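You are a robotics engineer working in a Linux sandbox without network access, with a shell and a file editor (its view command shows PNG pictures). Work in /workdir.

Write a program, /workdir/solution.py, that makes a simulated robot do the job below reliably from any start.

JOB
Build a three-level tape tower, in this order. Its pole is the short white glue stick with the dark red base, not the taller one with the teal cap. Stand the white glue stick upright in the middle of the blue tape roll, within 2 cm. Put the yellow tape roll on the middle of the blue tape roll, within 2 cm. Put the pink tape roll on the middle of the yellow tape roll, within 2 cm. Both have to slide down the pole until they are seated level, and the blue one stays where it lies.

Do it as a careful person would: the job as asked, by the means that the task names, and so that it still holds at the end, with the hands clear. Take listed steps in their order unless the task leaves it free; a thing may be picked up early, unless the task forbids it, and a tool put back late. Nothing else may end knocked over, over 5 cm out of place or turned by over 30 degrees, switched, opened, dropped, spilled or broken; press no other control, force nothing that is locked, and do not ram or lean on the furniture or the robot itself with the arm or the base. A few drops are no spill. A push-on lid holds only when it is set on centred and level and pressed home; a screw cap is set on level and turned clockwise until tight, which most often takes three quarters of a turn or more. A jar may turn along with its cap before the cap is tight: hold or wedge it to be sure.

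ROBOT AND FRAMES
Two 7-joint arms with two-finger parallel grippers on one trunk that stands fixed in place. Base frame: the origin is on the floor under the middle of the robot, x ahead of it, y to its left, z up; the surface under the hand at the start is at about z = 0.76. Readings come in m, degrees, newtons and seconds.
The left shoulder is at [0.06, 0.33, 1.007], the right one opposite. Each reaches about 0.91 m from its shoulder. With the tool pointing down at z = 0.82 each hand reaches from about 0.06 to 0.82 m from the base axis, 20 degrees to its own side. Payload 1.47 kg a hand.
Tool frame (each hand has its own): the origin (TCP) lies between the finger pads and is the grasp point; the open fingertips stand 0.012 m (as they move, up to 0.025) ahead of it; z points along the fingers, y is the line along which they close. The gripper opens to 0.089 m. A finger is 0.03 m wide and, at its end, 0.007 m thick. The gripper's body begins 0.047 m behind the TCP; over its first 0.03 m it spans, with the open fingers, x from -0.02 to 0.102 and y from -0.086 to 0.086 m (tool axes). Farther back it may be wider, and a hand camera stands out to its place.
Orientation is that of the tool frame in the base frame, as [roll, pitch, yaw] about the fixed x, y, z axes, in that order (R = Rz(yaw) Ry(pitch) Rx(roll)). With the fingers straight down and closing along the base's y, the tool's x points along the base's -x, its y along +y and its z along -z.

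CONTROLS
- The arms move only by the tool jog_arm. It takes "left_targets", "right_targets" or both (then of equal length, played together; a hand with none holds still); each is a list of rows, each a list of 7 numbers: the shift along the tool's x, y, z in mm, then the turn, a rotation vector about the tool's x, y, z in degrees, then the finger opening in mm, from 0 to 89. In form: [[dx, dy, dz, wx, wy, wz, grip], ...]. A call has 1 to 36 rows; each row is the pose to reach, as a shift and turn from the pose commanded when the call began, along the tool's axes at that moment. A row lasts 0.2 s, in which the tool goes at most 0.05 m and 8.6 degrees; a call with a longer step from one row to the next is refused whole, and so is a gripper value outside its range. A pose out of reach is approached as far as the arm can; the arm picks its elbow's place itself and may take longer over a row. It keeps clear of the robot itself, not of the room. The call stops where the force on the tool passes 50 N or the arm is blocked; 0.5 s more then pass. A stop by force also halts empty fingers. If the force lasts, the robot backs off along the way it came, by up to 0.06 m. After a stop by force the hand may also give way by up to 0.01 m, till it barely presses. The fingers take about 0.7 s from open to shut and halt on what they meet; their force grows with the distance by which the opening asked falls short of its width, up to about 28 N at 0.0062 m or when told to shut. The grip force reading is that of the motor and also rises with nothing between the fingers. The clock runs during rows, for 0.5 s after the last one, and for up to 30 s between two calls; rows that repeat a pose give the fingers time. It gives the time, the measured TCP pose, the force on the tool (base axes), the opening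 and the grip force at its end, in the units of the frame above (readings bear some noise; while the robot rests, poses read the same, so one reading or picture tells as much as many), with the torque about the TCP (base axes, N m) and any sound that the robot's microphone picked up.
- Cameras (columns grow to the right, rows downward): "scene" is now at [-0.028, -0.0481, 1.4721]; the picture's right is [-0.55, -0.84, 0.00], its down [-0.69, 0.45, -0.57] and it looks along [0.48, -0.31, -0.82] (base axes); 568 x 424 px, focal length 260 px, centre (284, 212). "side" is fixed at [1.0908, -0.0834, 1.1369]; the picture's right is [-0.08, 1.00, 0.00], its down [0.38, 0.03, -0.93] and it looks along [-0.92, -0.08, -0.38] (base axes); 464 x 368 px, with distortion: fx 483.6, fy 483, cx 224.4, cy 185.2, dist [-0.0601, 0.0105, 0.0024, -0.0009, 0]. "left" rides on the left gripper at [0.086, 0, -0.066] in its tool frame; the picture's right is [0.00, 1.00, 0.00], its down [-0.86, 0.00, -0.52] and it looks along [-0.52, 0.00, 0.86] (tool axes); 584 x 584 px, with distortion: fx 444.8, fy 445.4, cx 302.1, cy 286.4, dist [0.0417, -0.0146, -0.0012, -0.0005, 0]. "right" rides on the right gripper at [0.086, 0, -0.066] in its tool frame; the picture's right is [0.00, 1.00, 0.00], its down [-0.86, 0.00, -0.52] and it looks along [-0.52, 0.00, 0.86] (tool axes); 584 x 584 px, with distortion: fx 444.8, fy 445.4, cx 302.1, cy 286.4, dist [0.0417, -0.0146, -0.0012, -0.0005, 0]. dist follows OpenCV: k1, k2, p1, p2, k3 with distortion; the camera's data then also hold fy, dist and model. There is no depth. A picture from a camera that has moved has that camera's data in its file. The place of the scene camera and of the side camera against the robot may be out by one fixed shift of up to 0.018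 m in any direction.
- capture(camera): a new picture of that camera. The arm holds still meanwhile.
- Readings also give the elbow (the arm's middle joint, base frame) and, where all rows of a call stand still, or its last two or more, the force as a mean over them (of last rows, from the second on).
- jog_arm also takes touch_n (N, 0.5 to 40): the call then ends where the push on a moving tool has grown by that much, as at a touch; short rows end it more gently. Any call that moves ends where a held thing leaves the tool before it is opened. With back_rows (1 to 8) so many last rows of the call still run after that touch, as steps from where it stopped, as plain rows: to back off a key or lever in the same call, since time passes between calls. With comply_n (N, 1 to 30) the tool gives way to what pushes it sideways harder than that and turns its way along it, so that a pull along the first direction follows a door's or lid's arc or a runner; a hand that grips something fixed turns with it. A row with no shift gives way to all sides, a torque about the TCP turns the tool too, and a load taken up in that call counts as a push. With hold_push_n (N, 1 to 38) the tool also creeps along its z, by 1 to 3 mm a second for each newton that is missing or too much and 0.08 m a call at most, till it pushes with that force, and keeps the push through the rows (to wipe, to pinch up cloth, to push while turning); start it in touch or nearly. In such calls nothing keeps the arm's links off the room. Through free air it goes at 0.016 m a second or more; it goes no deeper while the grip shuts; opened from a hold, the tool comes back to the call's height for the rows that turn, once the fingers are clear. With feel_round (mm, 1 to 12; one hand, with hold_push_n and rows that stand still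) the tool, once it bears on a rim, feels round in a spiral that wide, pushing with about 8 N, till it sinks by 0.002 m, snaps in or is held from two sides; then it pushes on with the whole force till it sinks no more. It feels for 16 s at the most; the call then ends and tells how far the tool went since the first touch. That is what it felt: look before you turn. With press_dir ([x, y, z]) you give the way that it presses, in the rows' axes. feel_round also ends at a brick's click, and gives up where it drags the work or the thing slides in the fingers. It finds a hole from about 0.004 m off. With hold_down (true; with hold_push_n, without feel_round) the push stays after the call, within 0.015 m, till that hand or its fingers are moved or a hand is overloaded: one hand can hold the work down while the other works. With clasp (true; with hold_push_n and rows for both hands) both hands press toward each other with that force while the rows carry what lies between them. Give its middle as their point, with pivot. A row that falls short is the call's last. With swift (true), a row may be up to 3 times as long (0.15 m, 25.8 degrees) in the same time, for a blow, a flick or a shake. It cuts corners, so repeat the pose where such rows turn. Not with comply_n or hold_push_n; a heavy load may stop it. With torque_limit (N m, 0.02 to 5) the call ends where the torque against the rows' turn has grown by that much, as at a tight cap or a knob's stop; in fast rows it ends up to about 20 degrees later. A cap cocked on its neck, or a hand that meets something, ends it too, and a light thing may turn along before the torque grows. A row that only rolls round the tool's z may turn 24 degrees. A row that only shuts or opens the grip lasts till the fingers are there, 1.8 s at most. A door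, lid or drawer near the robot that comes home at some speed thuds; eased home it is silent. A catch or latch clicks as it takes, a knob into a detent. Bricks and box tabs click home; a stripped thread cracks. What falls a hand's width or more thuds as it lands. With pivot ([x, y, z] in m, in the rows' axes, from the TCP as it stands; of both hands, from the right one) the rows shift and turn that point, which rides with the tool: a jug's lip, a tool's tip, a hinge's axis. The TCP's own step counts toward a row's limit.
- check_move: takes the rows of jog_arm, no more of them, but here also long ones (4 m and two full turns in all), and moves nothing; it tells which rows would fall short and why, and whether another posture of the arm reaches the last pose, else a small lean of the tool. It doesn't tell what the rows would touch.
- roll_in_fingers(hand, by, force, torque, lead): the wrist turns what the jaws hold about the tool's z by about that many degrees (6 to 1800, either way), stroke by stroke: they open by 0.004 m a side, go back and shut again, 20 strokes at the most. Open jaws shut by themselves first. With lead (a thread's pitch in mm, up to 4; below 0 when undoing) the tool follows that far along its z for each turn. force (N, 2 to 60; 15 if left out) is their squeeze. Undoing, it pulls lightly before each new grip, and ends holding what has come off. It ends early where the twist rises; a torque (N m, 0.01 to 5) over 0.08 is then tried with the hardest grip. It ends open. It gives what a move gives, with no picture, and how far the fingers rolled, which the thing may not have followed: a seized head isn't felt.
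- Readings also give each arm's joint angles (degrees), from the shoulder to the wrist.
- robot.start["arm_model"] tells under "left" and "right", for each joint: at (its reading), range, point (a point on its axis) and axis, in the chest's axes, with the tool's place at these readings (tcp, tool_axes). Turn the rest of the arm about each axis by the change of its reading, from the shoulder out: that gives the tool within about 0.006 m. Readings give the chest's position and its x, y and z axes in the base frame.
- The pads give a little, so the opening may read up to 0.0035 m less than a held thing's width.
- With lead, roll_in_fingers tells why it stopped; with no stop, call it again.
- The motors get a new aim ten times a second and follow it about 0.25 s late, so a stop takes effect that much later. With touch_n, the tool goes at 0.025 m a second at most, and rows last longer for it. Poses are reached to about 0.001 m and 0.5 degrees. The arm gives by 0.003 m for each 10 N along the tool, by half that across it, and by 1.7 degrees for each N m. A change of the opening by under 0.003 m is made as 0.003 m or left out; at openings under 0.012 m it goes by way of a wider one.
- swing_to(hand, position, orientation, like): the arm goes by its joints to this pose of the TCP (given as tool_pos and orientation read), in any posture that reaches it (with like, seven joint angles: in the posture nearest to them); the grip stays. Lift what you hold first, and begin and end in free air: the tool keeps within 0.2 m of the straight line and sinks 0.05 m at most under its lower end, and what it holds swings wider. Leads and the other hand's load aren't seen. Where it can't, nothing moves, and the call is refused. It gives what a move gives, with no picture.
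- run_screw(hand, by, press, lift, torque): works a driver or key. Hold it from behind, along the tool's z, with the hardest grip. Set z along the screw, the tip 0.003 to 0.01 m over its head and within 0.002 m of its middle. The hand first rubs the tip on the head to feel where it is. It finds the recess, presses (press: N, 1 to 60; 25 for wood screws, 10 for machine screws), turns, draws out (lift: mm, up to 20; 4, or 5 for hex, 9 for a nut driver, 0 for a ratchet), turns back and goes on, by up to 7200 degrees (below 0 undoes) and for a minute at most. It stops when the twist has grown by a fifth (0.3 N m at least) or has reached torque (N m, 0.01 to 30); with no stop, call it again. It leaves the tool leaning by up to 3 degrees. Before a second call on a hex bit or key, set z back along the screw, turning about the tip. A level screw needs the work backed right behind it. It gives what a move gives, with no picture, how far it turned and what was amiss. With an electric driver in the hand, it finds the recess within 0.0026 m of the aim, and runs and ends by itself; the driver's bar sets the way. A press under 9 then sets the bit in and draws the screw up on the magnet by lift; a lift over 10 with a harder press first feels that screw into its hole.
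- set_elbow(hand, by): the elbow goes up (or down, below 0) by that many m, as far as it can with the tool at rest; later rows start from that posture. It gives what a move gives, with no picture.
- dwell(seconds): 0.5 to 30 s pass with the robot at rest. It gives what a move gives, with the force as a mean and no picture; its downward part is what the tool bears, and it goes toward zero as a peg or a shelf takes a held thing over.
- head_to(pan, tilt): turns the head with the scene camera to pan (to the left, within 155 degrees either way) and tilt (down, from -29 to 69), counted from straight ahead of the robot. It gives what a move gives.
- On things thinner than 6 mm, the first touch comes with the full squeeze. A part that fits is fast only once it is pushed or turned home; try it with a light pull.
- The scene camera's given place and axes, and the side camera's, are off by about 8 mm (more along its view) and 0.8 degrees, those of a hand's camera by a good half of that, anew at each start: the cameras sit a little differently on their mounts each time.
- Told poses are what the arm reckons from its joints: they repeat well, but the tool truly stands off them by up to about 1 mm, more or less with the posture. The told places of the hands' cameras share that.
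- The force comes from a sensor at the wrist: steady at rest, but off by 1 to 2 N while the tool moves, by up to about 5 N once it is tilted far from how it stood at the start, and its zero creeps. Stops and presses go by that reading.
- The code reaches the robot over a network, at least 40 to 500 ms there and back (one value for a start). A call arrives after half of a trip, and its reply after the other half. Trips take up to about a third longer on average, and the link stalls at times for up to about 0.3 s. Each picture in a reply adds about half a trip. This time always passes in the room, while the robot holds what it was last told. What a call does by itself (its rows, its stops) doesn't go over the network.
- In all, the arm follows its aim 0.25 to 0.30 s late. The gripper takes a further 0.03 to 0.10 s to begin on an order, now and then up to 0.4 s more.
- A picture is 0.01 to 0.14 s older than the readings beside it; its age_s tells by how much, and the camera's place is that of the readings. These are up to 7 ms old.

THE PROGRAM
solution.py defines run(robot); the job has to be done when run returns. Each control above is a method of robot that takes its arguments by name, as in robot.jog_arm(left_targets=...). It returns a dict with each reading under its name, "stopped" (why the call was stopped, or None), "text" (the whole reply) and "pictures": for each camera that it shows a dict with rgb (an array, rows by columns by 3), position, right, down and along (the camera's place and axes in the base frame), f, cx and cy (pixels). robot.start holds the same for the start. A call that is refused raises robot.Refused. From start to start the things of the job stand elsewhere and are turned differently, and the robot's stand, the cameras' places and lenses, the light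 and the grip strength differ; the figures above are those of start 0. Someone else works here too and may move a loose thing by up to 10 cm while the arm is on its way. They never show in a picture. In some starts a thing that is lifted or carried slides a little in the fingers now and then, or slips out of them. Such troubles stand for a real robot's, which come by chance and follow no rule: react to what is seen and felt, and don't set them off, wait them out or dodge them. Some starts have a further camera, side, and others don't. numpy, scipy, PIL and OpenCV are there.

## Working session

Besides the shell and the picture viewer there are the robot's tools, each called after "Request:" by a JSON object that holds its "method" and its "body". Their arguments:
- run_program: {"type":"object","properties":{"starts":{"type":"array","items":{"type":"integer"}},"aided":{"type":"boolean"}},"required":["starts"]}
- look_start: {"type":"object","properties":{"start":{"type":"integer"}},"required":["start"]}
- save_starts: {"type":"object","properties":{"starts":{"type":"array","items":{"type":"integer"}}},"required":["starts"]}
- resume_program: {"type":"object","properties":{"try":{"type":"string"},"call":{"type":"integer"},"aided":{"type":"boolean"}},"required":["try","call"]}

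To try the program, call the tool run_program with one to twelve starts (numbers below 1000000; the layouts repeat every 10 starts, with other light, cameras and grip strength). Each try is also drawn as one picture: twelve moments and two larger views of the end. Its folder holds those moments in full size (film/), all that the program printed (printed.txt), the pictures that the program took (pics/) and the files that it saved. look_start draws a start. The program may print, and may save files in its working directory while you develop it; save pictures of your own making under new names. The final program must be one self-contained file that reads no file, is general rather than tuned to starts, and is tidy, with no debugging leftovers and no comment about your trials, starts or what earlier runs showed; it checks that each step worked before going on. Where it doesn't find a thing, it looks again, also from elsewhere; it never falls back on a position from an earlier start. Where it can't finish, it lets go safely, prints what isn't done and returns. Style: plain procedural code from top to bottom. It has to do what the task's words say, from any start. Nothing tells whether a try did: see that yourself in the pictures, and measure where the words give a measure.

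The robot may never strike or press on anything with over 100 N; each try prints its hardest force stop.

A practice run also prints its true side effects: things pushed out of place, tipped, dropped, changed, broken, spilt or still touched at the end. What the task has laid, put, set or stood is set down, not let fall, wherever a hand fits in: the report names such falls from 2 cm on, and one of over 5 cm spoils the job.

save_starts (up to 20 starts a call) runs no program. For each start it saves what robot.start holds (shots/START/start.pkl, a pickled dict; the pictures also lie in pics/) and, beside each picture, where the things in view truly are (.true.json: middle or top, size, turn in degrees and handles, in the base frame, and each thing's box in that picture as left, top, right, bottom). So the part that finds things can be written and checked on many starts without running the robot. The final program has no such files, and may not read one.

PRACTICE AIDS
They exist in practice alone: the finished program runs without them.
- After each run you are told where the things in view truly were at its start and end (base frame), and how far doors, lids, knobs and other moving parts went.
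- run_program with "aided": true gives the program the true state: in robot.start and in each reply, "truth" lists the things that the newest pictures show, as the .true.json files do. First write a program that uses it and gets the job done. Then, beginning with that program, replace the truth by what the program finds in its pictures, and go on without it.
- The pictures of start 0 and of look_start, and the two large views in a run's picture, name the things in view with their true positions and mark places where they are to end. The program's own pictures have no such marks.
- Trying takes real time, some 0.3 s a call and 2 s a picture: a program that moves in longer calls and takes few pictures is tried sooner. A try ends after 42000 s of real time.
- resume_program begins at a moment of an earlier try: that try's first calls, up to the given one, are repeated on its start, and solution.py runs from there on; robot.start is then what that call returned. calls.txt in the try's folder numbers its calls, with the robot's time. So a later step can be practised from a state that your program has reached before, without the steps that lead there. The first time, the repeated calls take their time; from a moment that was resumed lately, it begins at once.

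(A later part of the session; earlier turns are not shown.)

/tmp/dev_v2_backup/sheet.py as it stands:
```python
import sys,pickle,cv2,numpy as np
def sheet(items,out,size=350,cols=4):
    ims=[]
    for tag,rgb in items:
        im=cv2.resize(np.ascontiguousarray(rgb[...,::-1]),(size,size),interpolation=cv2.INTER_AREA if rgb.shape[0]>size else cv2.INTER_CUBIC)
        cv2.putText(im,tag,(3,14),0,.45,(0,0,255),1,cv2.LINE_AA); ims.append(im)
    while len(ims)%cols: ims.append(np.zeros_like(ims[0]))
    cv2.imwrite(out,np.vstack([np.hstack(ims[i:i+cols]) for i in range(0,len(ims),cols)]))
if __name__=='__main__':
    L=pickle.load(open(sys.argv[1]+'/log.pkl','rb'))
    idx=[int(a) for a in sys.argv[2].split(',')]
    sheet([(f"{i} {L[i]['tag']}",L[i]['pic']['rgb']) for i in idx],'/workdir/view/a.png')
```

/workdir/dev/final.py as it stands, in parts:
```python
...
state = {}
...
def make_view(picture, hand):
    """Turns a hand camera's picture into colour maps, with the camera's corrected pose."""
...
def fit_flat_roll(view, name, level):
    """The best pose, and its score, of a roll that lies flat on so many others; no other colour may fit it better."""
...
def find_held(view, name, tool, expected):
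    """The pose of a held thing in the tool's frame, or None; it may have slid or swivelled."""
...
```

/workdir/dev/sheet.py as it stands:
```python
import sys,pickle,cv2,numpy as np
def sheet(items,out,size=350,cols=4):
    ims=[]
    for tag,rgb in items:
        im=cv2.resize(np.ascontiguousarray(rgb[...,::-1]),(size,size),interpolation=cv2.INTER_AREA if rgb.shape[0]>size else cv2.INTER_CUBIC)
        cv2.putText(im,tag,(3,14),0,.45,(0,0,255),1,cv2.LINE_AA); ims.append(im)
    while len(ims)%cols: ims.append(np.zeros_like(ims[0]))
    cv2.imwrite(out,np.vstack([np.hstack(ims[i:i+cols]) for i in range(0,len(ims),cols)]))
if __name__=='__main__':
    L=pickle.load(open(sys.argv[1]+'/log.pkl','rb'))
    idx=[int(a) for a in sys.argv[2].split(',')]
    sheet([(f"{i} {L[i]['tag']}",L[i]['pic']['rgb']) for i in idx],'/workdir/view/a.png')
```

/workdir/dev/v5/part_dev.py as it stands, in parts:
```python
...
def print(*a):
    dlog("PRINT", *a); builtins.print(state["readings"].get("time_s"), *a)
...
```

Request:
{"method": "run_program", "body": {"starts": [2000,2111,2222,2333,2444,2555,2666,2777,2888,2999]}}

```text
start 2000: the program ran to its end; ended at 188 s after 100 calls; force stops 0; side effects: none; picture: runs/024_start2000/film.png
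truly, at the start (base frame, m): empty glue stick middle [0.588, -0.257, 0.797], turned 156.0 degrees; white craft table top [0.85, 0.3, 0.76], turned -90.0 degrees; yellow washi tape middle [0.519, -0.156, 0.767], turned -119.0 degrees; blue washi tape middle [0.628, -0.16, 0.767], turned -90.0 degrees; pink washi tape middle [0.436, -0.076, 0.767], turned 11.0 degrees; green washi tape middle [0.57, 0.075, 0.767], turned -90.0 degrees; ink blending tool middle [0.72, -0.15, 0.797], turned -90.0 degrees; teal ink pad lid middle [0.707, -0.331, 0.773], turned -85.0 degrees; teal ink pad middle [0.707, -0.331, 0.767], turned -85.0 degrees; paste spatula middle [0.791, -0.072, 0.769], turned 6.0 degrees; coral ink pad lid middle [0.712, -0.232, 0.773], turned -97.0 degrees; coral ink pad middle [0.712, -0.232, 0.767], turned -97.0 degrees; black ink pad lid middle [0.716, -0.435, 0.773], turned -74.0 degrees; black ink pad middle [0.716, -0.435, 0.767], turned -74.0 degrees
truly, at the end (base frame, m): empty glue stick middle [0.628, -0.159, 0.797], turned -175.0 degrees; white craft table top [0.85, 0.3, 0.76], turned -90.0 degrees; yellow washi tape middle [0.629, -0.158, 0.782], turned -122.0 degrees; blue washi tape middle [0.628, -0.16, 0.767], turned -90.0 degrees; pink washi tape middle [0.629, -0.158, 0.797], turned -6.0 degrees; black ink pad lid middle [0.716, -0.435, 0.773], turned -74.0 degrees; heart print wing cutout middle [0.7, 0.531, 0.761], its own corners [[0.685, 0.552, 0.76], [0.676, 0.52, 0.761], [0.713, 0.497, 0.765], [0.727, 0.557, 0.76]], 100% lying open; black ink pad middle [0.716, -0.435, 0.767], turned -74.0 degrees; teal ink pad lid middle [0.707, -0.331, 0.773], turned -85.0 degrees; seven-leaf sprig cutout middle [0.709, 0.558, 0.762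], its own corners [[0.682, 0.576, 0.763], [0.691, 0.549, 0.762], [0.727, 0.541, 0.762], [0.736, 0.563, 0.762]], 100% lying open; small lace butterfly middle [0.715, 0.54, 0.762], its own corners [[0.691, 0.56, 0.761], [0.691, 0.519, 0.762], [0.736, 0.511, 0.763], [0.741, 0.564, 0.761]], 100% lying open; teal ink pad middle [0.707, -0.331, 0.767], turned -85.0 degrees; spotted lace butterfly middle [0.746, 0.552, 0.763], its own corners [[0.724, 0.572, 0.763], [0.724, 0.532, 0.763], [0.765, 0.514, 0.763], [0.765, 0.59, 0.763]], 100% lying open; jar lid middle [0.785, 0.423, 0.809], turned -78.0 degrees; texture paste jar middle [0.785, 0.423, 0.786], turned -78.0 degrees; coral ink pad lid middle [0.712, -0.232, 0.773], turned -97.0 degrees
The tower stands.

start 2111: the program ran to its end; ended at 235 s after 135 calls; force stops 0; side effects: none; picture: runs/024_start2111/film.png
truly, at the start (base frame, m): empty glue stick middle [0.756, -0.033, 0.797], turned -68.0 degrees; white craft table top [0.95, 0.3, 0.76], turned -90.0 degrees; yellow washi tape middle [0.559, 0.258, 0.767], turned -112.0 degrees; blue washi tape middle [0.617, -0.078, 0.767], turned -90.0 degrees; pink washi tape middle [0.518, -0.038, 0.767], turned 125.0 degrees; green washi tape middle [0.67, 0.34, 0.767], turned -90.0 degrees; ink blending tool middle [0.82, -0.15, 0.797], turned -90.0 degrees
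truly, at the end (base frame, m): empty glue stick middle [0.628, -0.069, 0.797], turned -36.0 degrees; white craft table top [0.95, 0.3, 0.76], turned -90.0 degrees; yellow washi tape middle [0.629, -0.069, 0.782], turned -140.0 degrees; blue washi tape middle [0.628, -0.068, 0.767], turned -79.0 degrees; pink washi tape middle [0.628, -0.068, 0.797], turned 118.0 degrees; green washi tape middle [0.67, 0.34, 0.767], turned -90.0 degrees
Setback: the glue stick has slipped in the fingers
Setback: the glue stick has slipped in the fingers
The tower stands.

start 2222: the program ran to its end; ended at 200 s after 104 calls; force stops 0; side effects: none; picture: runs/024_start2222/film.png
truly, at the start (base frame, m): empty glue stick middle [0.575, 0.0, 0.797], turned 17.0 degrees; white craft table top [0.9, 0.25, 0.76], turned -90.0 degrees; yellow washi tape middle [0.68, 0.194, 0.767], turned 91.0 degrees; blue washi tape middle [0.491, 0.173, 0.767], turned -90.0 degrees; pink washi tape middle [0.496, -0.029, 0.767], turned -177.0 degrees; green washi tape middle [0.62, 0.335, 0.767], turned -90.0 degrees; ink blending tool middle [0.77, -0.2, 0.797], turned -90.0 degrees; paste spatula middle [0.841, -0.122, 0.769], turned 6.0 degrees; coral ink pad lid middle [0.762, -0.282, 0.773], turned -97.0 degrees; coral ink pad middle [0.762, -0.282, 0.767], turned -97.0 degrees
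truly, at the end (base frame, m): empty glue stick middle [0.491, 0.174, 0.797], turned 170.0 degrees; white craft table top [0.9, 0.25, 0.76], turned -90.0 degrees; yellow washi tape middle [0.49, 0.173, 0.782], turned -37.0 degrees; blue washi tape middle [0.491, 0.173, 0.767], turned -90.0 degrees; pink washi tape middle [0.491, 0.174, 0.797], turned -37.0 degrees; green washi tape middle [0.62, 0.335, 0.767], turned -90.0 degrees; heart print wing cutout middle [0.75, 0.481, 0.761], its own corners [[0.735, 0.502, 0.76], [0.726, 0.47, 0.761], [0.763, 0.447, 0.765], [0.777, 0.507, 0.76]], 100% lying open; teal ink pad lid middle [0.757, -0.381, 0.773], turned -85.0 degrees; black ink pad lid middle [0.766, -0.485, 0.773], turned -74.0 degrees; seven-leaf sprig cutout middle [0.759, 0.508, 0.762], its own corners [[0.732, 0.526, 0.763], [0.741, 0.499, 0.762], [0.777, 0.491, 0.762], [0.786, 0.513, 0.762]], 100% lying open; small lace butterfly middle [0.765, 0.49, 0.762], its own corners [[0.741, 0.51, 0.761], [0.741, 0.469, 0.762], [0.786, 0.461, 0.763], [0.791, 0.514, 0.761]], 100% lying open
The tower stands.

start 2333: the program ran to its end; ended at 184 s after 107 calls; force stops 0; side effects: none; picture: runs/024_start2333/film.png
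truly, at the start (base frame, m): empty glue stick middle [0.722, 0.013, 0.797], turned 82.0 degrees; white craft table top [0.85, 0.3, 0.76], turned -90.0 degrees; yellow washi tape middle [0.659, 0.199, 0.767], turned -13.0 degrees; blue washi tape middle [0.681, 0.098, 0.767], turned -90.0 degrees; pink washi tape middle [0.472, -0.087, 0.767], turned 173.0 degrees; ink blending tool middle [0.72, -0.15, 0.797], turned -90.0 degrees; coral ink pad lid middle [0.712, -0.232, 0.773], turned -97.0 degrees; coral ink pad middle [0.712, -0.232, 0.767], turned -97.0 degrees; teal ink pad lid middle [0.707, -0.331, 0.773], turned -85.0 degrees; teal ink pad middle [0.707, -0.331, 0.767], turned -85.0 degrees; green washi tape middle [0.483, 0.22, 0.767], turned -90.0 degrees; amen stamp middle [0.788, -0.312, 0.771], turned -99.0 degrees; paste spatula middle [0.791, -0.072, 0.769], turned 6.0 degrees; black ink pad lid middle [0.716, -0.435, 0.773], turned -74.0 degrees; black ink pad middle [0.716, -0.435, 0.767], turned -74.0 degrees; heart stamp middle [0.838, -0.272, 0.771], turned -76.0 degrees
truly, at the end (base frame, m): empty glue stick middle [0.682, 0.098, 0.797], turned 147.0 degrees; white craft table top [0.85, 0.3, 0.76], turned -90.0 degrees; yellow washi tape middle [0.682, 0.098, 0.782], turned -41.0 degrees; blue washi tape middle [0.681, 0.098, 0.767], turned -90.0 degrees; pink washi tape middle [0.682, 0.098, 0.797], turned -142.0 degrees; green washi tape middle [0.483, 0.22, 0.767], turned -90.0 degrees; black ink pad lid middle [0.716, -0.435, 0.773], turned -74.0 degrees; heart print wing cutout middle [0.7, 0.531, 0.761], its own corners [[0.685, 0.552, 0.76], [0.676, 0.52, 0.761], [0.713, 0.497, 0.765], [0.727, 0.557, 0.76]], 100% lying open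; black ink pad middle [0.716, -0.435, 0.767], turned -74.0 degrees; teal ink pad lid middle [0.707, -0.331, 0.773], turned -85.0 degrees; seven-leaf sprig cutout middle [0.709, 0.558, 0.762], its own corners [[0.682, 0.576, 0.763], [0.691, 0.549, 0.762], [0.727, 0.541, 0.762], [0.736, 0.563, 0.762]], 100% lying open; small lace butterfly middle [0.715, 0.54, 0.762], its own corners [[0.691, 0.56, 0.761], [0.691, 0.519, 0.762], [0.736, 0.511, 0.763], [0.741, 0.564, 0.761]], 100% lying open; teal ink pad middle [0.707, -0.331, 0.767], turned -85.0 degrees; spotted lace butterfly middle [0.746, 0.552, 0.763], its own corners [[0.724, 0.572, 0.763], [0.724, 0.532, 0.763], [0.765, 0.514, 0.763], [0.765, 0.59, 0.763]], 100% lying open; jar lid middle [0.785, 0.423, 0.809], turned -78.0 degrees; texture paste jar middle [0.785, 0.423, 0.786], turned -78.0 degrees
The tower stands.

start 2444: the program ran to its end; ended at 183 s after 102 calls; force stops 0; side effects: none; picture: runs/024_start2444/film.png
truly, at the start (base frame, m): empty glue stick middle [0.67, -0.096, 0.797], turned -57.0 degrees; white craft table top [0.9, 0.3, 0.76], turned -90.0 degrees; yellow washi tape middle [0.536, -0.009, 0.767], turned -45.0 degrees; blue washi tape middle [0.504, -0.127, 0.767], turned -90.0 degrees; pink washi tape middle [0.462, 0.04, 0.767], turned 12.0 degrees; green washi tape middle [0.62, 0.174, 0.767], turned -90.0 degrees; ink blending tool middle [0.77, -0.15, 0.797], turned -90.0 degrees; coral ink pad lid middle [0.762, -0.232, 0.773], turned -97.0 degrees; coral ink pad middle [0.762, -0.232, 0.767], turned -97.0 degrees; teal ink pad lid middle [0.757, -0.331, 0.773], turned -85.0 degrees
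truly, at the end (base frame, m): empty glue stick middle [0.504, -0.128, 0.797], turned 67.0 degrees; white craft table top [0.9, 0.3, 0.76], turned -90.0 degrees; yellow washi tape middle [0.504, -0.129, 0.782], turned -174.0 degrees; blue washi tape middle [0.504, -0.127, 0.767], turned -90.0 degrees; pink washi tape middle [0.504, -0.128, 0.797], turned -125.0 degrees; heart print wing cutout middle [0.75, 0.531, 0.761], its own corners [[0.735, 0.552, 0.76], [0.726, 0.52, 0.761], [0.763, 0.497, 0.765], [0.777, 0.557, 0.76]], 100% lying open; green washi tape middle [0.62, 0.174, 0.767], turned -90.0 degrees; black ink pad lid middle [0.766, -0.435, 0.773], turned -74.0 degrees; black ink pad middle [0.766, -0.435, 0.767], turned -74.0 degrees; teal ink pad lid middle [0.757, -0.331, 0.773], turned -85.0 degrees; seven-leaf sprig cutout middle [0.759, 0.558, 0.762], its own corners [[0.732, 0.576, 0.763], [0.741, 0.549, 0.762], [0.777, 0.541, 0.762], [0.786, 0.563, 0.762]], 100% lying open; small lace butterfly middle [0.765, 0.54, 0.762], its own corners [[0.741, 0.56, 0.761], [0.741, 0.519, 0.762], [0.786, 0.511, 0.763], [0.791, 0.564, 0.761]], 100% lying open; teal ink pad middle [0.757, -0.331, 0.767], turned -85.0 degrees
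The tower stands.

start 2555: the program ran to its end; ended at 207 s after 115 calls; force stops 0; side effects: none; picture: runs/024_start2555/film.png
truly, at the start (base frame, m): empty glue stick middle [0.735, 0.228, 0.797], turned 143.0 degrees; white craft table top [0.9, 0.35, 0.76], turned -90.0 degrees; yellow washi tape middle [0.69, 0.074, 0.767], turned 51.0 degrees; blue washi tape middle [0.596, -0.217, 0.767], turned -90.0 degrees; pink washi tape middle [0.526, -0.128, 0.767], turned -160.0 degrees; heart print wing cutout middle [0.75, 0.581, 0.761], its own corners [[0.735, 0.602, 0.76], [0.726, 0.57, 0.761], [0.763, 0.547, 0.765], [0.777, 0.607, 0.76]], 100% lying open; seven-leaf sprig cutout middle [0.759, 0.608, 0.762], its own corners [[0.732, 0.626, 0.763], [0.741, 0.599, 0.762], [0.777, 0.591, 0.762], [0.786, 0.613, 0.762]], 100% lying open; small lace butterfly middle [0.765, 0.59, 0.762], its own corners [[0.741, 0.61, 0.761], [0.741, 0.569, 0.762], [0.786, 0.561, 0.763], [0.791, 0.614, 0.761]], 100% lying open; long rose cutout middle [0.784, 0.598, 0.761], its own corners [[0.743, 0.626, 0.761], [0.771, 0.581, 0.761], [0.83, 0.576, 0.761], [0.766, 0.631, 0.761]], 100% lying open; thin-veined lace butterfly middle [0.793, 0.602, 0.762], its own corners [[0.773, 0.622, 0.763], [0.773, 0.586, 0.763], [0.813, 0.573, 0.762], [0.804, 0.635, 0.762]], 100% lying open; spotted lace butterfly middle [0.796, 0.602, 0.763], its own corners [[0.774, 0.622, 0.763], [0.774, 0.582, 0.763], [0.815, 0.564, 0.763], [0.815, 0.64, 0.763]], 100% lying open; coral ink pad lid middle [0.762, -0.182, 0.773], turned -97.0 degrees; ink blending tool middle [0.77, -0.1, 0.797], turned -90.0 degrees; narrow heart print cutout middle [0.802, 0.6, 0.76],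 its own corners [[0.778, 0.621, 0.76], [0.791, 0.573, 0.76], [0.805, 0.573, 0.76], [0.841, 0.612, 0.76]], 100% lying open; coral ink pad middle [0.762, -0.182, 0.767], turned -97.0 degrees; teal ink pad lid middle [0.757, -0.281, 0.773], turned -85.0 degrees
truly, at the end (base frame, m): empty glue stick middle [0.596, -0.216, 0.797], turned 106.0 degrees; white craft table top [0.9, 0.35, 0.76], turned -90.0 degrees; yellow washi tape middle [0.596, -0.217, 0.782], turned -50.0 degrees; blue washi tape middle [0.596, -0.217, 0.767], turned -90.0 degrees; pink washi tape middle [0.596, -0.216, 0.797], turned 168.0 degrees; green washi tape middle [0.62, 0.185, 0.767], turned -90.0 degrees; black ink pad lid middle [0.766, -0.385, 0.773], turned -74.0 degrees; black ink pad middle [0.766, -0.385, 0.767], turned -74.0 degrees; heart print wing cutout middle [0.75, 0.581, 0.761], its own corners [[0.735, 0.602, 0.76], [0.726, 0.57, 0.761], [0.763, 0.547, 0.765], [0.777, 0.607, 0.76]], 100% lying open
The tower stands.

start 2666: the program ran to its end; ended at 221 s after 123 calls; force stops 0; side effects: none; picture: runs/024_start2666/film.png
truly, at the start (base frame, m): empty glue stick middle [0.683, 0.156, 0.797], turned -119.0 degrees; white craft table top [0.85, 0.35, 0.76], turned -90.0 degrees; yellow washi tape middle [0.614, 0.336, 0.767], turned -16.0 degrees; blue washi tape middle [0.418, 0.124, 0.767], turned -90.0 degrees; pink washi tape middle [0.592, -0.092, 0.767], turned 33.0 degrees; green washi tape middle [0.57, 0.223, 0.767], turned -90.0 degrees; ink blending tool middle [0.72, -0.1, 0.797], turned -90.0 degrees; coral ink pad lid middle [0.712, -0.182, 0.773], turned -97.0 degrees; coral ink pad middle [0.712, -0.182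, 0.767], turned -97.0 degrees; paste spatula middle [0.792, -0.022, 0.769], turned 6.0 degrees; teal ink pad lid middle [0.707, -0.281, 0.773], turned -85.0 degrees; jar lid middle [0.785, 0.473, 0.809], turned -78.0 degrees; teal ink pad middle [0.707, -0.281, 0.767], turned -85.0 degrees; heart print wing cutout middle [0.7, 0.581, 0.761], its own corners [[0.685, 0.602, 0.76], [0.676, 0.57, 0.761], [0.713, 0.547, 0.765], [0.727, 0.607, 0.76]], 100% lying open; texture paste jar middle [0.785, 0.473, 0.786], turned -78.0 degrees; small lace butterfly middle [0.715, 0.59, 0.762], its own corners [[0.691, 0.61, 0.761], [0.691, 0.569, 0.762], [0.736, 0.561, 0.763], [0.741, 0.614, 0.761]], 100% lying open
truly, at the end (base frame, m): empty glue stick middle [0.419, 0.124, 0.797], turned 107.0 degrees; white craft table top [0.85, 0.35, 0.76], turned -90.0 degrees; yellow washi tape middle [0.418, 0.123, 0.782], turned -165.0 degrees; blue washi tape middle [0.418, 0.124, 0.767], turned -90.0 degrees; pink washi tape middle [0.419, 0.125, 0.797], turned 161.0 degrees; green washi tape middle [0.57, 0.223, 0.767], turned -90.0 degrees; black ink pad lid middle [0.716, -0.385, 0.773], turned -74.0 degrees; black ink pad middle [0.716, -0.385, 0.767], turned -74.0 degrees; heart print wing cutout middle [0.7, 0.581, 0.761], its own corners [[0.685, 0.602, 0.76], [0.676, 0.57, 0.761], [0.713, 0.547, 0.765], [0.727, 0.607, 0.76]], 100% lying open; small lace butterfly middle [0.715, 0.59, 0.762], its own corners [[0.691, 0.61, 0.761], [0.691, 0.569, 0.762], [0.736, 0.561, 0.763], [0.741, 0.614, 0.761]], 100% lying open; seven-leaf sprig cutout middle [0.709, 0.608, 0.762], its own corners [[0.682, 0.626, 0.763], [0.691, 0.599, 0.762], [0.727, 0.591, 0.762], [0.736, 0.613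, 0.762]], 100% lying open; teal ink pad lid middle [0.707, -0.281, 0.773], turned -85.0 degrees; jar lid middle [0.785, 0.473, 0.809], turned -78.0 degrees; spotted lace butterfly middle [0.746, 0.602, 0.763], its own corners [[0.724, 0.622, 0.763], [0.724, 0.582, 0.763], [0.765, 0.564, 0.763], [0.765, 0.64, 0.763]], 100% lying open; texture paste jar middle [0.785, 0.473, 0.786], turned -78.0 degrees
The tower stands.

start 2777: the program ran to its end; ended at 173 s after 106 calls; force stops 0; side effects: none; picture: runs/024_start2777/film.png
truly, at the start (base frame, m): empty glue stick middle [0.615, 0.185, 0.797], turned 132.0 degrees; white craft table top [0.85, 0.35, 0.76], turned -90.0 degrees; yellow washi tape middle [0.459, 0.317, 0.767], turned 169.0 degrees; blue washi tape middle [0.502, 0.169, 0.767], turned -90.0 degrees; pink washi tape middle [0.432, -0.014, 0.767], turned -131.0 degrees; green washi tape middle [0.538, 0.27, 0.767], turned -90.0 degrees; ink blending tool middle [0.72, -0.1, 0.797], turned -90.0 degrees; coral ink pad lid middle [0.712, -0.182, 0.773], turned -97.0 degrees; coral ink pad middle [0.712, -0.182, 0.767], turned -97.0 degrees; paste spatula middle [0.792, -0.022, 0.769], turned 6.0 degrees; teal ink pad lid middle [0.707, -0.281, 0.773], turned -85.0 degrees; teal ink pad middle [0.707, -0.281, 0.767], turned -85.0 degrees; jar lid middle [0.785, 0.473, 0.809], turned -78.0 degrees; texture paste jar middle [0.785, 0.473, 0.786], turned -78.0 degrees; amen stamp middle [0.788, -0.262, 0.771], turned -99.0 degrees; seven-leaf sprig cutout middle [0.709, 0.608, 0.762], its own corners [[0.682, 0.626, 0.763], [0.691, 0.599, 0.762], [0.727, 0.591, 0.762], [0.736, 0.613, 0.762]], 100% lying open
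truly, at the end (base frame, m): empty glue stick middle [0.501, 0.167, 0.797], turned 7.0 degrees; white craft table top [0.85, 0.35, 0.76], turned -90.0 degrees; yellow washi tape middle [0.502, 0.167, 0.782], turned 131.0 degrees; blue washi tape middle [0.502, 0.169, 0.767], turned -90.0 degrees; pink washi tape middle [0.502, 0.167, 0.797], turned -68.0 degrees; green washi tape middle [0.538, 0.27, 0.767], turned -90.0 degrees; black ink pad lid middle [0.716, -0.385, 0.773], turned -74.0 degrees; heart print wing cutout middle [0.7, 0.581, 0.761], its own corners [[0.685, 0.602, 0.76], [0.676, 0.57, 0.761], [0.713, 0.547, 0.765], [0.727, 0.607, 0.76]], 100% lying open; small lace butterfly middle [0.715, 0.59, 0.762], its own corners [[0.691, 0.61, 0.761], [0.691, 0.569, 0.762], [0.736, 0.561, 0.763], [0.741, 0.614, 0.761]], 100% lying open; teal ink pad lid middle [0.707, -0.281, 0.773], turned -85.0 degrees; jar lid middle [0.785, 0.473, 0.809], turned -78.0 degrees; spotted lace butterfly middle [0.746, 0.602, 0.763], its own corners [[0.724, 0.622, 0.763], [0.724, 0.582, 0.763], [0.765, 0.564, 0.763], [0.765, 0.64, 0.763]], 100% lying open; texture paste jar middle [0.785, 0.473, 0.786], turned -78.0 degrees
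The tower stands.

start 2888: the program ran to its end; ended at 195 s after 114 calls; force stops 0; side effects: none; picture: runs/024_start2888/film.png
truly, at the start (base frame, m): empty glue stick middle [0.646, -0.218, 0.797], turned -131.0 degrees; white craft table top [0.9, 0.3, 0.76], turned -90.0 degrees; yellow washi tape middle [0.472, 0.18, 0.767], turned 149.0 degrees; blue washi tape middle [0.712, 0.008, 0.767], turned -90.0 degrees; pink washi tape middle [0.493, 0.038, 0.767], turned -26.0 degrees; green washi tape middle [0.62, 0.152, 0.767], turned -90.0 degrees; jar lid middle [0.835, 0.423, 0.809], turned -78.0 degrees
truly, at the end (base frame, m): empty glue stick middle [0.712, 0.008, 0.797], turned -115.0 degrees; white craft table top [0.9, 0.3, 0.76], turned -90.0 degrees; yellow washi tape middle [0.713, 0.008, 0.782], turned 142.0 degrees; blue washi tape middle [0.712, 0.008, 0.767], turned -90.0 degrees; pink washi tape middle [0.713, 0.008, 0.797], turned -19.0 degrees; black ink pad lid middle [0.766, -0.435, 0.773], turned -74.0 degrees; heart print wing cutout middle [0.75, 0.531, 0.761], its own corners [[0.735, 0.552, 0.76], [0.726, 0.52, 0.761], [0.763, 0.497, 0.765], [0.777, 0.557, 0.76]], 100% lying open; black ink pad middle [0.766, -0.435, 0.767], turned -74.0 degrees; teal ink pad lid middle [0.757, -0.331, 0.773], turned -85.0 degrees; seven-leaf sprig cutout middle [0.759, 0.558, 0.762], its own corners [[0.732, 0.576, 0.763], [0.741, 0.549, 0.762], [0.777, 0.541, 0.762], [0.786, 0.563, 0.762]], 100% lying open; small lace butterfly middle [0.765, 0.54, 0.762], its own corners [[0.741, 0.56, 0.761], [0.741, 0.519, 0.762], [0.786, 0.511, 0.763], [0.791, 0.564, 0.761]], 100% lying open; green washi tape middle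 [0.62, 0.152, 0.767], turned -90.0 degrees; teal ink pad middle [0.757, -0.331, 0.767], turned -85.0 degrees
The tower stands.

start 2999: the program ran to its end; ended at 194 s after 113 calls; force stops 0; side effects: none; picture: runs/024_start2999/film.png
truly, at the start (base frame, m): empty glue stick middle [0.782, 0.144, 0.797], turned 174.0 degrees; white craft table top [0.95, 0.3, 0.76], turned -90.0 degrees; yellow washi tape middle [0.555, 0.347, 0.767], turned -49.0 degrees; blue washi tape middle [0.712, 0.007, 0.767], turned -90.0 degrees; pink washi tape middle [0.631, -0.175, 0.767], turned -129.0 degrees; green washi tape middle [0.67, 0.286, 0.767], turned -90.0 degrees; ink blending tool middle [0.82, -0.15, 0.797], turned -90.0 degrees; coral ink pad lid middle [0.812, -0.232, 0.773], turned -97.0 degrees; coral ink pad middle [0.812, -0.232, 0.767], turned -97.0 degrees
truly, at the end (base frame, m): empty glue stick middle [0.712, 0.006, 0.797], turned 142.0 degrees; white craft table top [0.95, 0.3, 0.76], turned -90.0 degrees; yellow washi tape middle [0.714, 0.006, 0.782], turned -77.0 degrees; blue washi tape middle [0.712, 0.007, 0.767], turned -90.0 degrees; pink washi tape middle [0.712, 0.006, 0.797], turned -117.0 degrees; green washi tape middle [0.67, 0.286, 0.767], turned -90.0 degrees
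The tower stands.
```

```bash
cd /workdir && md5sum solution.py && cat runs/024_start2111/printed.txt && python3 - <<'E'
import sys,cv2,glob,os
sys.path.insert(0,'dev')
from sheet import sheet
fs=[f for f in sorted(glob.glob('runs/024_start2111/pics/*.png')) if int(os.path.basename(f)[:3])>30]
print([os.path.basename(f) for f in fs])
sheet([(os.path.basename(f),cv2.imread(f)[...,::-1]) for f in fs[:15]],'view/s2111.png',size=330,cols=5)
E
sed -n 30,80p runs/024_start2111/calls.txt | tr '\n' ';'
```

```text
267f82e897e46668323079e1a1831912  solution.py
Setback: the glue stick has slipped in the fingers
Setback: the glue stick has slipped in the fingers
The tower stands.
['031_right.png', '033_right.png', '036_right.png', '039_right.png', '046_right.png', '054_right.png', '056_right.png', '064_right.png', '071_right.png', '074_right.png', '077_right.png', '084_right.png', '086_right.png', '088_right.png', '097_right.png', '101_left.png', '104_left.png', '110_left.png', '123_left.png', '125_left.png', '133_left.png', '136_left.png', '141_right.png', '146_right.png', '153_right.png', '155_right.png', '163_right.png']
30 59.9 s jog_arm;31 60.1 s capture;32 62.1 s jog_arm;33 65.6 s jog_arm;34 67.7 s jog_arm;35 69.0 s jog_arm;36 69.2 s capture;37 71.8 s jog_arm;38 73.7 s jog_arm;39 75.2 s jog_arm;40 77.0 s jog_arm;41 79.4 s jog_arm;42 79.6 s capture;43 81.8 s jog_arm;44 82.1 s capture;45 83.9 s jog_arm;46 85.5 s jog_arm;47 86.6 s jog_arm;48 88.6 s jog_arm;49 90.6 s jog_arm;50 90.8 s capture;51 93.8 s jog_arm;52 96.2 s jog_arm;53 97.6 s jog_arm;54 99.3 s jog_arm;55 100.8 s jog_arm;56 101.0 s capture;57 102.7 s jog_arm;58 102.9 s capture;59 105.4 s jog_arm;60 106.7 s jog_arm;61 107.0 s capture;62 108.9 s jog_arm;63 112.2 s jog_arm;64 113.8 s jog_arm;65 115.1 s jog_arm;66 115.3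 s capture;67 117.7 s jog_arm;68 117.9 s capture;69 120.0 s jog_arm;70 120.2 s capture;71 121.9 s jog_arm;72 124.3 s jog_arm;73 126.6 s jog_arm;74 128.1 s jog_arm;75 130.3 s jog_arm;76 132.0 s jog_arm;77 132.3 s capture;78 136.9 s jog_arm;79 139.7 s jog_arm;80 139.9 s capture;
```

View /workdir/view/s2111.png

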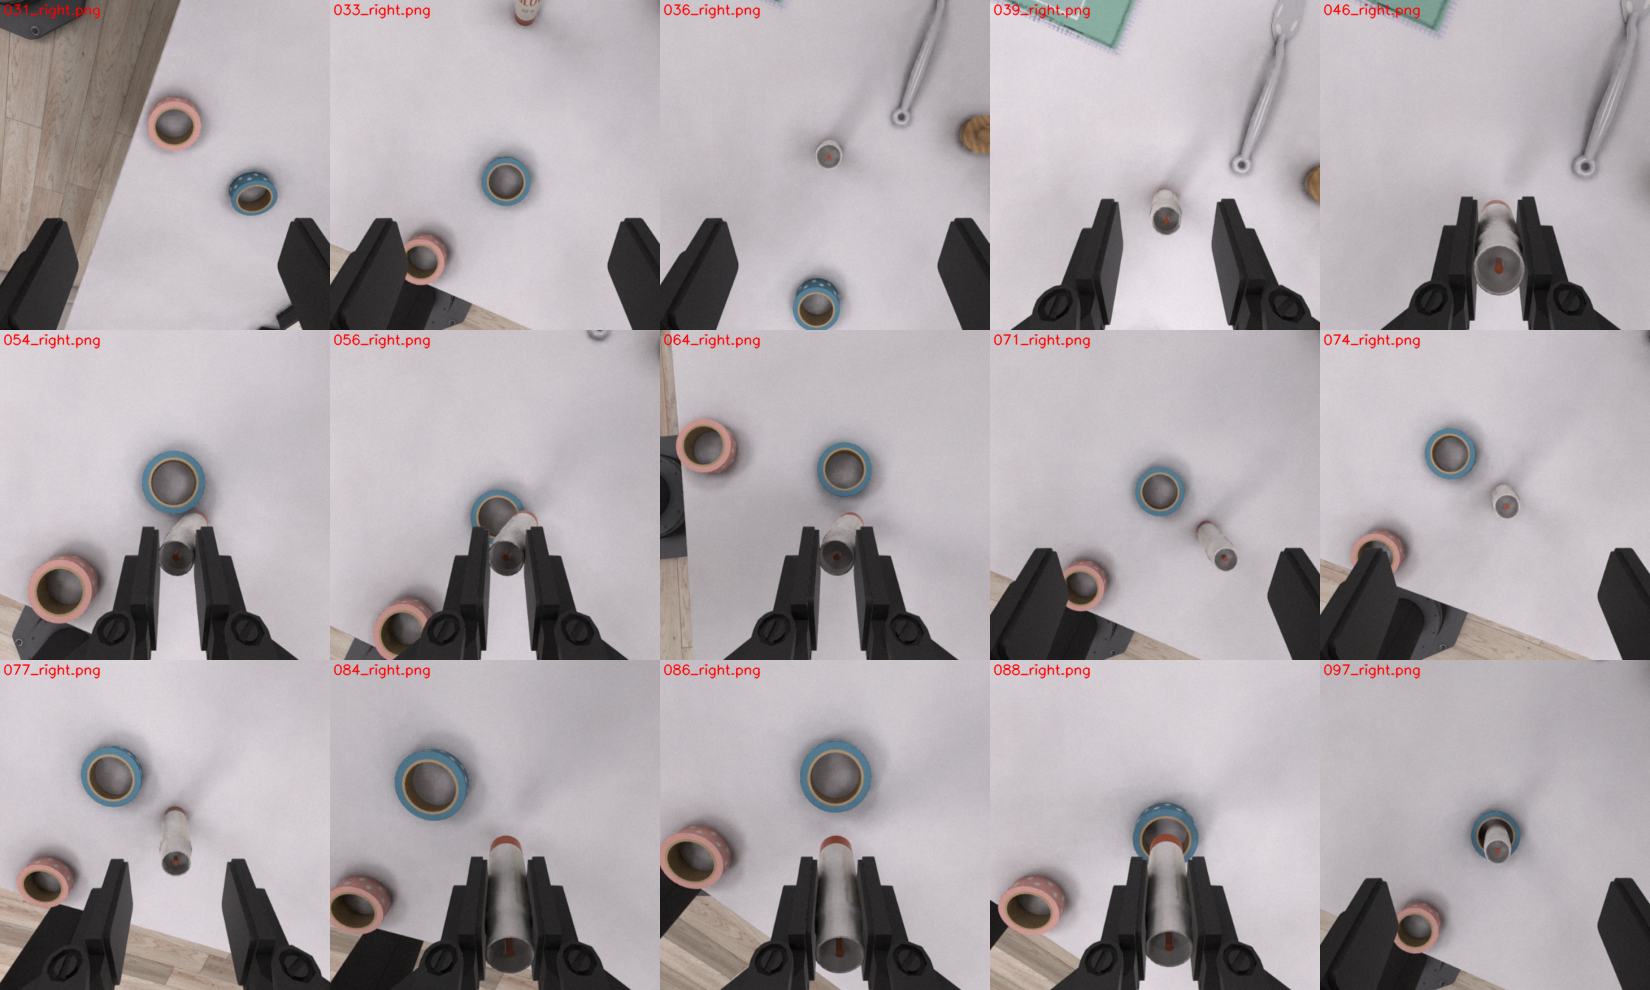

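```bash
cd /workdir && cat > /tmp/h2111.py <<'E'
import pickle,json,numpy as np,sys,cv2
sys.path.insert(0,'/workdir/dev')
import final as F
s=pickle.load(open('runs/022_start131/state.pkl','rb')); F.state.update(s); F.state['mount']={}; F.state['table']=0.76; F.state['built']=[]
L=pickle.load(open('runs/022_start131/log.pkl','rb'))
e=[e for e in L if e['hand']=='right' and e['load']=='stick'][0]
tcp,turn=e['pose']; p=e['pic']; C=np.array([p['right'],p['down'],p['along']]); loc=C@turn; off=(np.array(p['position'])-tcp)@turn
held=e['held']
print(json.load(open('runs/024_start2111/pics/054_right.json')).keys())
for i in (33,46,54,56,64,71,74,86,88,97):
    j=json.load(open(f'runs/024_start2111/pics/{i:03d}_right.json')); pic=dict(j)
    pic['rgb']=cv2.imread(f'runs/024_start2111/pics/{i:03d}_right.png')[...,::-1].copy()
    Cn=np.array([pic['right'],pic['down'],pic['along']]); R=Cn.T@loc; T=np.array(pic['position'])-R@off
    holding=i in (46,54,56,64,86,88)
    F.state['readings']={'right_opening':0.018 if holding else 0.089}; F.state['load']='stick' if holding else None
    v=F.make_view(pic,'right'); roll,mark=F.fit_flat_roll(v,'blue',0)
    out=[i,'tcp',T.round(4),'blue',roll[0].round(4) if mark>.4 else None]
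    if holding:
        if i==86: held=(np.array([0,0,0.06]),np.array([0,0,-1.0]))
        h=F.find_held(v,'stick',(T,R),held)
        if h is not None: held=h; out+=['foot',(T+R@h[0]).round(4),'in hand',h[0].round(4),'axis',(R@h[1]).round(2)]
        else: out+=['no hold']
    print(*out)
E
python3 /tmp/h2111.py
```

```text
dict_keys(['position', 'right', 'down', 'along', 'f', 'cx', 'cy', 'fy', 'dist', 'model', 'age_s'])
33 tcp [ 0.6086 -0.0811  0.9001] blue [ 0.6189 -0.0813  0.76  ]
46 tcp [ 0.7504 -0.0359  0.8467] blue None foot [ 0.7549 -0.0344  0.79  ] in hand [-0.0243  0.0005  0.0514] axis [ 0.02 -0.02  1.  ]
54 tcp [ 0.5759 -0.0977  0.8485] blue [ 0.6191 -0.0807  0.76  ] foot [ 0.5637 -0.1012  0.7593] in hand [-0.0559 -0.0024  0.0706] axis [0.29 0.07 0.96]
56 tcp [ 0.6067 -0.0856  0.8723] blue [ 0.6296 -0.0709  0.76  ] foot [ 0.5959 -0.0912  0.7699] in hand [-0.0681  0.0014  0.0775] axis [0.27 0.1  0.96]
64 tcp [ 0.6151 -0.1313  0.8728] blue [ 0.632  -0.0682  0.76  ] foot [ 0.6147 -0.1449  0.7673] in hand [-0.0707  0.0011  0.0796] axis [0.05 0.3  0.95]
71 tcp [ 0.6048 -0.0837  0.8998] blue [ 0.6293 -0.0708  0.76  ]
74 tcp [ 0.5857 -0.126   0.8988] blue [ 0.6291 -0.0707  0.76  ]
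86 tcp [ 0.5975 -0.0992  0.8483] blue [ 0.6304 -0.07    0.76  ] foot [ 0.6017 -0.0987  0.7897] in hand [-0.008   0.003   0.0581] axis [-0.03 -0.03  1.  ]
88 tcp [ 0.6257 -0.07    0.8469] blue [ 0.6307 -0.0697  0.76  ] foot [ 0.6303 -0.0693  0.787 ] in hand [-0.0076  0.0025  0.0595] axis [-0.02 -0.02  1.  ]
97 tcp [ 0.6146 -0.0742  0.8988] blue [ 0.6295 -0.0708  0.76  ]
```

```bash
cd /workdir && cat > /tmp/dist.py <<'E'
import re,glob,numpy as np,pickle
dev=[];forces=[];shifts=[]
for d in sorted(glob.glob('runs/01[5789]*')+glob.glob('runs/02[123]*')):
    base=None; last=None
    try: lines=open(d+'/detail.txt').read().split('\n')
    except FileNotFoundError: continue
    prev=0.089
    for l in lines:
        m=re.match(r'  #(\d+) \S+ (\w) n(\d+) .* o (\S+)(?: g (\S+))?',l)
        if m:
            o=float(m.group(4)); g=m.group(5)
            if base is None and m.group(3)=='2' and prev-o>0.008 and (0.016<o<0.021 or 0.039<o<0.044) and prev<0.07: base=o
            elif base is not None:
                if abs(o-base)>0.006: base=None; last=None
                else:
                    dev.append((abs(o-base),base>0.03,d,m.group(1)))
                    if g: forces.append((float(g),d,m.group(1)))
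            prev=o
        m=re.match(r"\* find_held \['(\w+)'\] -> \[\[([^\]]*)\]",l)
        if m:
            h=np.array(m.group(2).split(','),float)
            if last is not None: shifts.append((np.linalg.norm(h-last),m.group(1),d))
            last=h
for roll in (False,True):
    v=np.array([x[0] for x in dev if x[1]==roll])*1000
    print('roll' if roll else 'stick',len(v),np.histogram(v,[0,.25,.55,.85,1.05,1.55,2.05,6.1])[0])
print([ (round(x[0]*1000,1),x[1],x[2][5:],x[3]) for x in dev if .00055<x[0]<.00155][:30])
print('lowest forces',sorted(forces)[:10])
print('shifts',[(round(s*1000,1),n,d[5:]) for s,n,d in sorted(shifts)[::-1][:16]],len(shifts))
first=[]
for d in sorted(glob.glob('runs/01[789]*')+glob.glob('runs/02[123]*')):
    L=pickle.load(open(d+'/log.pkl','rb')); es=[e for e in L if e['tag'].endswith('see_hold')]
    hs=re.findall(r"\* find_held \['\w+'\] -> (None|\[\[[^\]]*)",open(d+'/detail.txt').read())
    for e,h in zip(es,hs):
        if h!='None' and 'put_down' not in e['tag']: first.append((round(1000*np.linalg.norm(np.array(h[2:].split(','),float)-e['held'][0]),1),e['load'],d[5:]))
print('against expected',sorted(first)[::-1][:12],len(first))
E
python3 /tmp/dist.py
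```

```text
stick 660 [631   0   0   0   0   7  22]
roll 887 [776  58  26  27   0   0   0]
[(0.8, True, '018_start79', '67'), (0.8, True, '018_start79', '68'), (0.8, True, '018_start79', '69'), (0.8, True, '018_start79', '70'), (0.8, True, '018_start79', '71'), (0.8, True, '018_start79', '72'), (0.8, True, '018_start79', '73'), (0.8, True, '018_start79', '74'), (0.8, True, '018_start79', '75'), (0.8, True, '018_start79', '76'), (0.8, True, '018_start79', '77'), (0.8, True, '018_start79', '79'), (0.8, True, '018_start79', '81'), (0.8, True, '018_start79', '82'), (0.8, True, '018_start79', '83'), (0.8, True, '018_start79', '84'), (0.8, True, '018_start79', '85'), (0.8, True, '018_start79', '86'), (0.8, True, '018_start79', '87'), (0.7, True, '019_start84', '90'), (0.7, True, '019_start84', '92'), (0.7, True, '019_start84', '93'), (0.7, True, '019_start84', '94'), (1.0, True, '021_start322', '92'), (1.0, True, '021_start322', '93'), (1.0, True, '021_start322', '94'), (1.0, True, '021_start322', '95'), (1.0, True, '021_start322', '96'), (1.0, True, '021_start322', '97'), (1.0, True, '021_start322', '98')]
lowest forces [(0.0, 'runs/023_start141', '41'), (0.0, 'runs/023_start142', '42'), (0.1, 'runs/022_start134', '37'), (0.1, 'runs/023_start144', '38'), (0.1, 'runs/023_start147', '41'), (15.2, 'runs/022_start134', '109'), (15.3, 'runs/022_start134', '35'), (15.5, 'runs/022_start134', '67'), (15.6, 'runs/022_start134', '59'), (15.6, 'runs/022_start134', '61')]
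shifts [(np.float64(34.1), 'stick', '023_start144'), (np.float64(32.5), 'stick', '019_start84'), (np.float64(32.5), 'stick', '022_start132'), (np.float64(30.9), 'stick', '023_start144'), (np.float64(29.9), 'stick', '023_start142'), (np.float64(28.1), 'stick', '023_start144'), (np.float64(26.0), 'stick', '022_start134'), (np.float64(5.2), 'yellow', '023_start144'), (np.float64(2.8), 'stick', '023_start144'), (np.float64(2.2), 'stick', '018_start75'), (np.float64(2.2), 'stick', '017_start60'), (np.float64(2.0), 'stick', '018_start75'), (np.float64(2.0), 'stick', '023_start142'), (np.float64(2.0), 'stick', '018_start75'), (np.float64(1.9), 'stick', '018_start76'), (np.float64(1.9), 'stick', '018_start73')] 243
against expected [(np.float64(5.2), 'yellow', '023_start144'), (np.float64(4.9), 'yellow', '018_start77'), (np.float64(4.1), 'yellow', '018_start63'), (np.float64(4.0), 'stick', '018_start75'), (np.float64(3.8), 'yellow', '022_start139'), (np.float64(3.2), 'yellow', '023_start142'), (np.float64(3.2), 'stick', '018_start74'), (np.float64(3.1), 'yellow', '018_start79'), (np.float64(2.8), 'yellow', '021_start322'), (np.float64(2.8), 'stick', '023_start144'), (np.float64(2.7), 'yellow', '018_start72'), (np.float64(2.7), 'stick', '018_start73')] 334
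```

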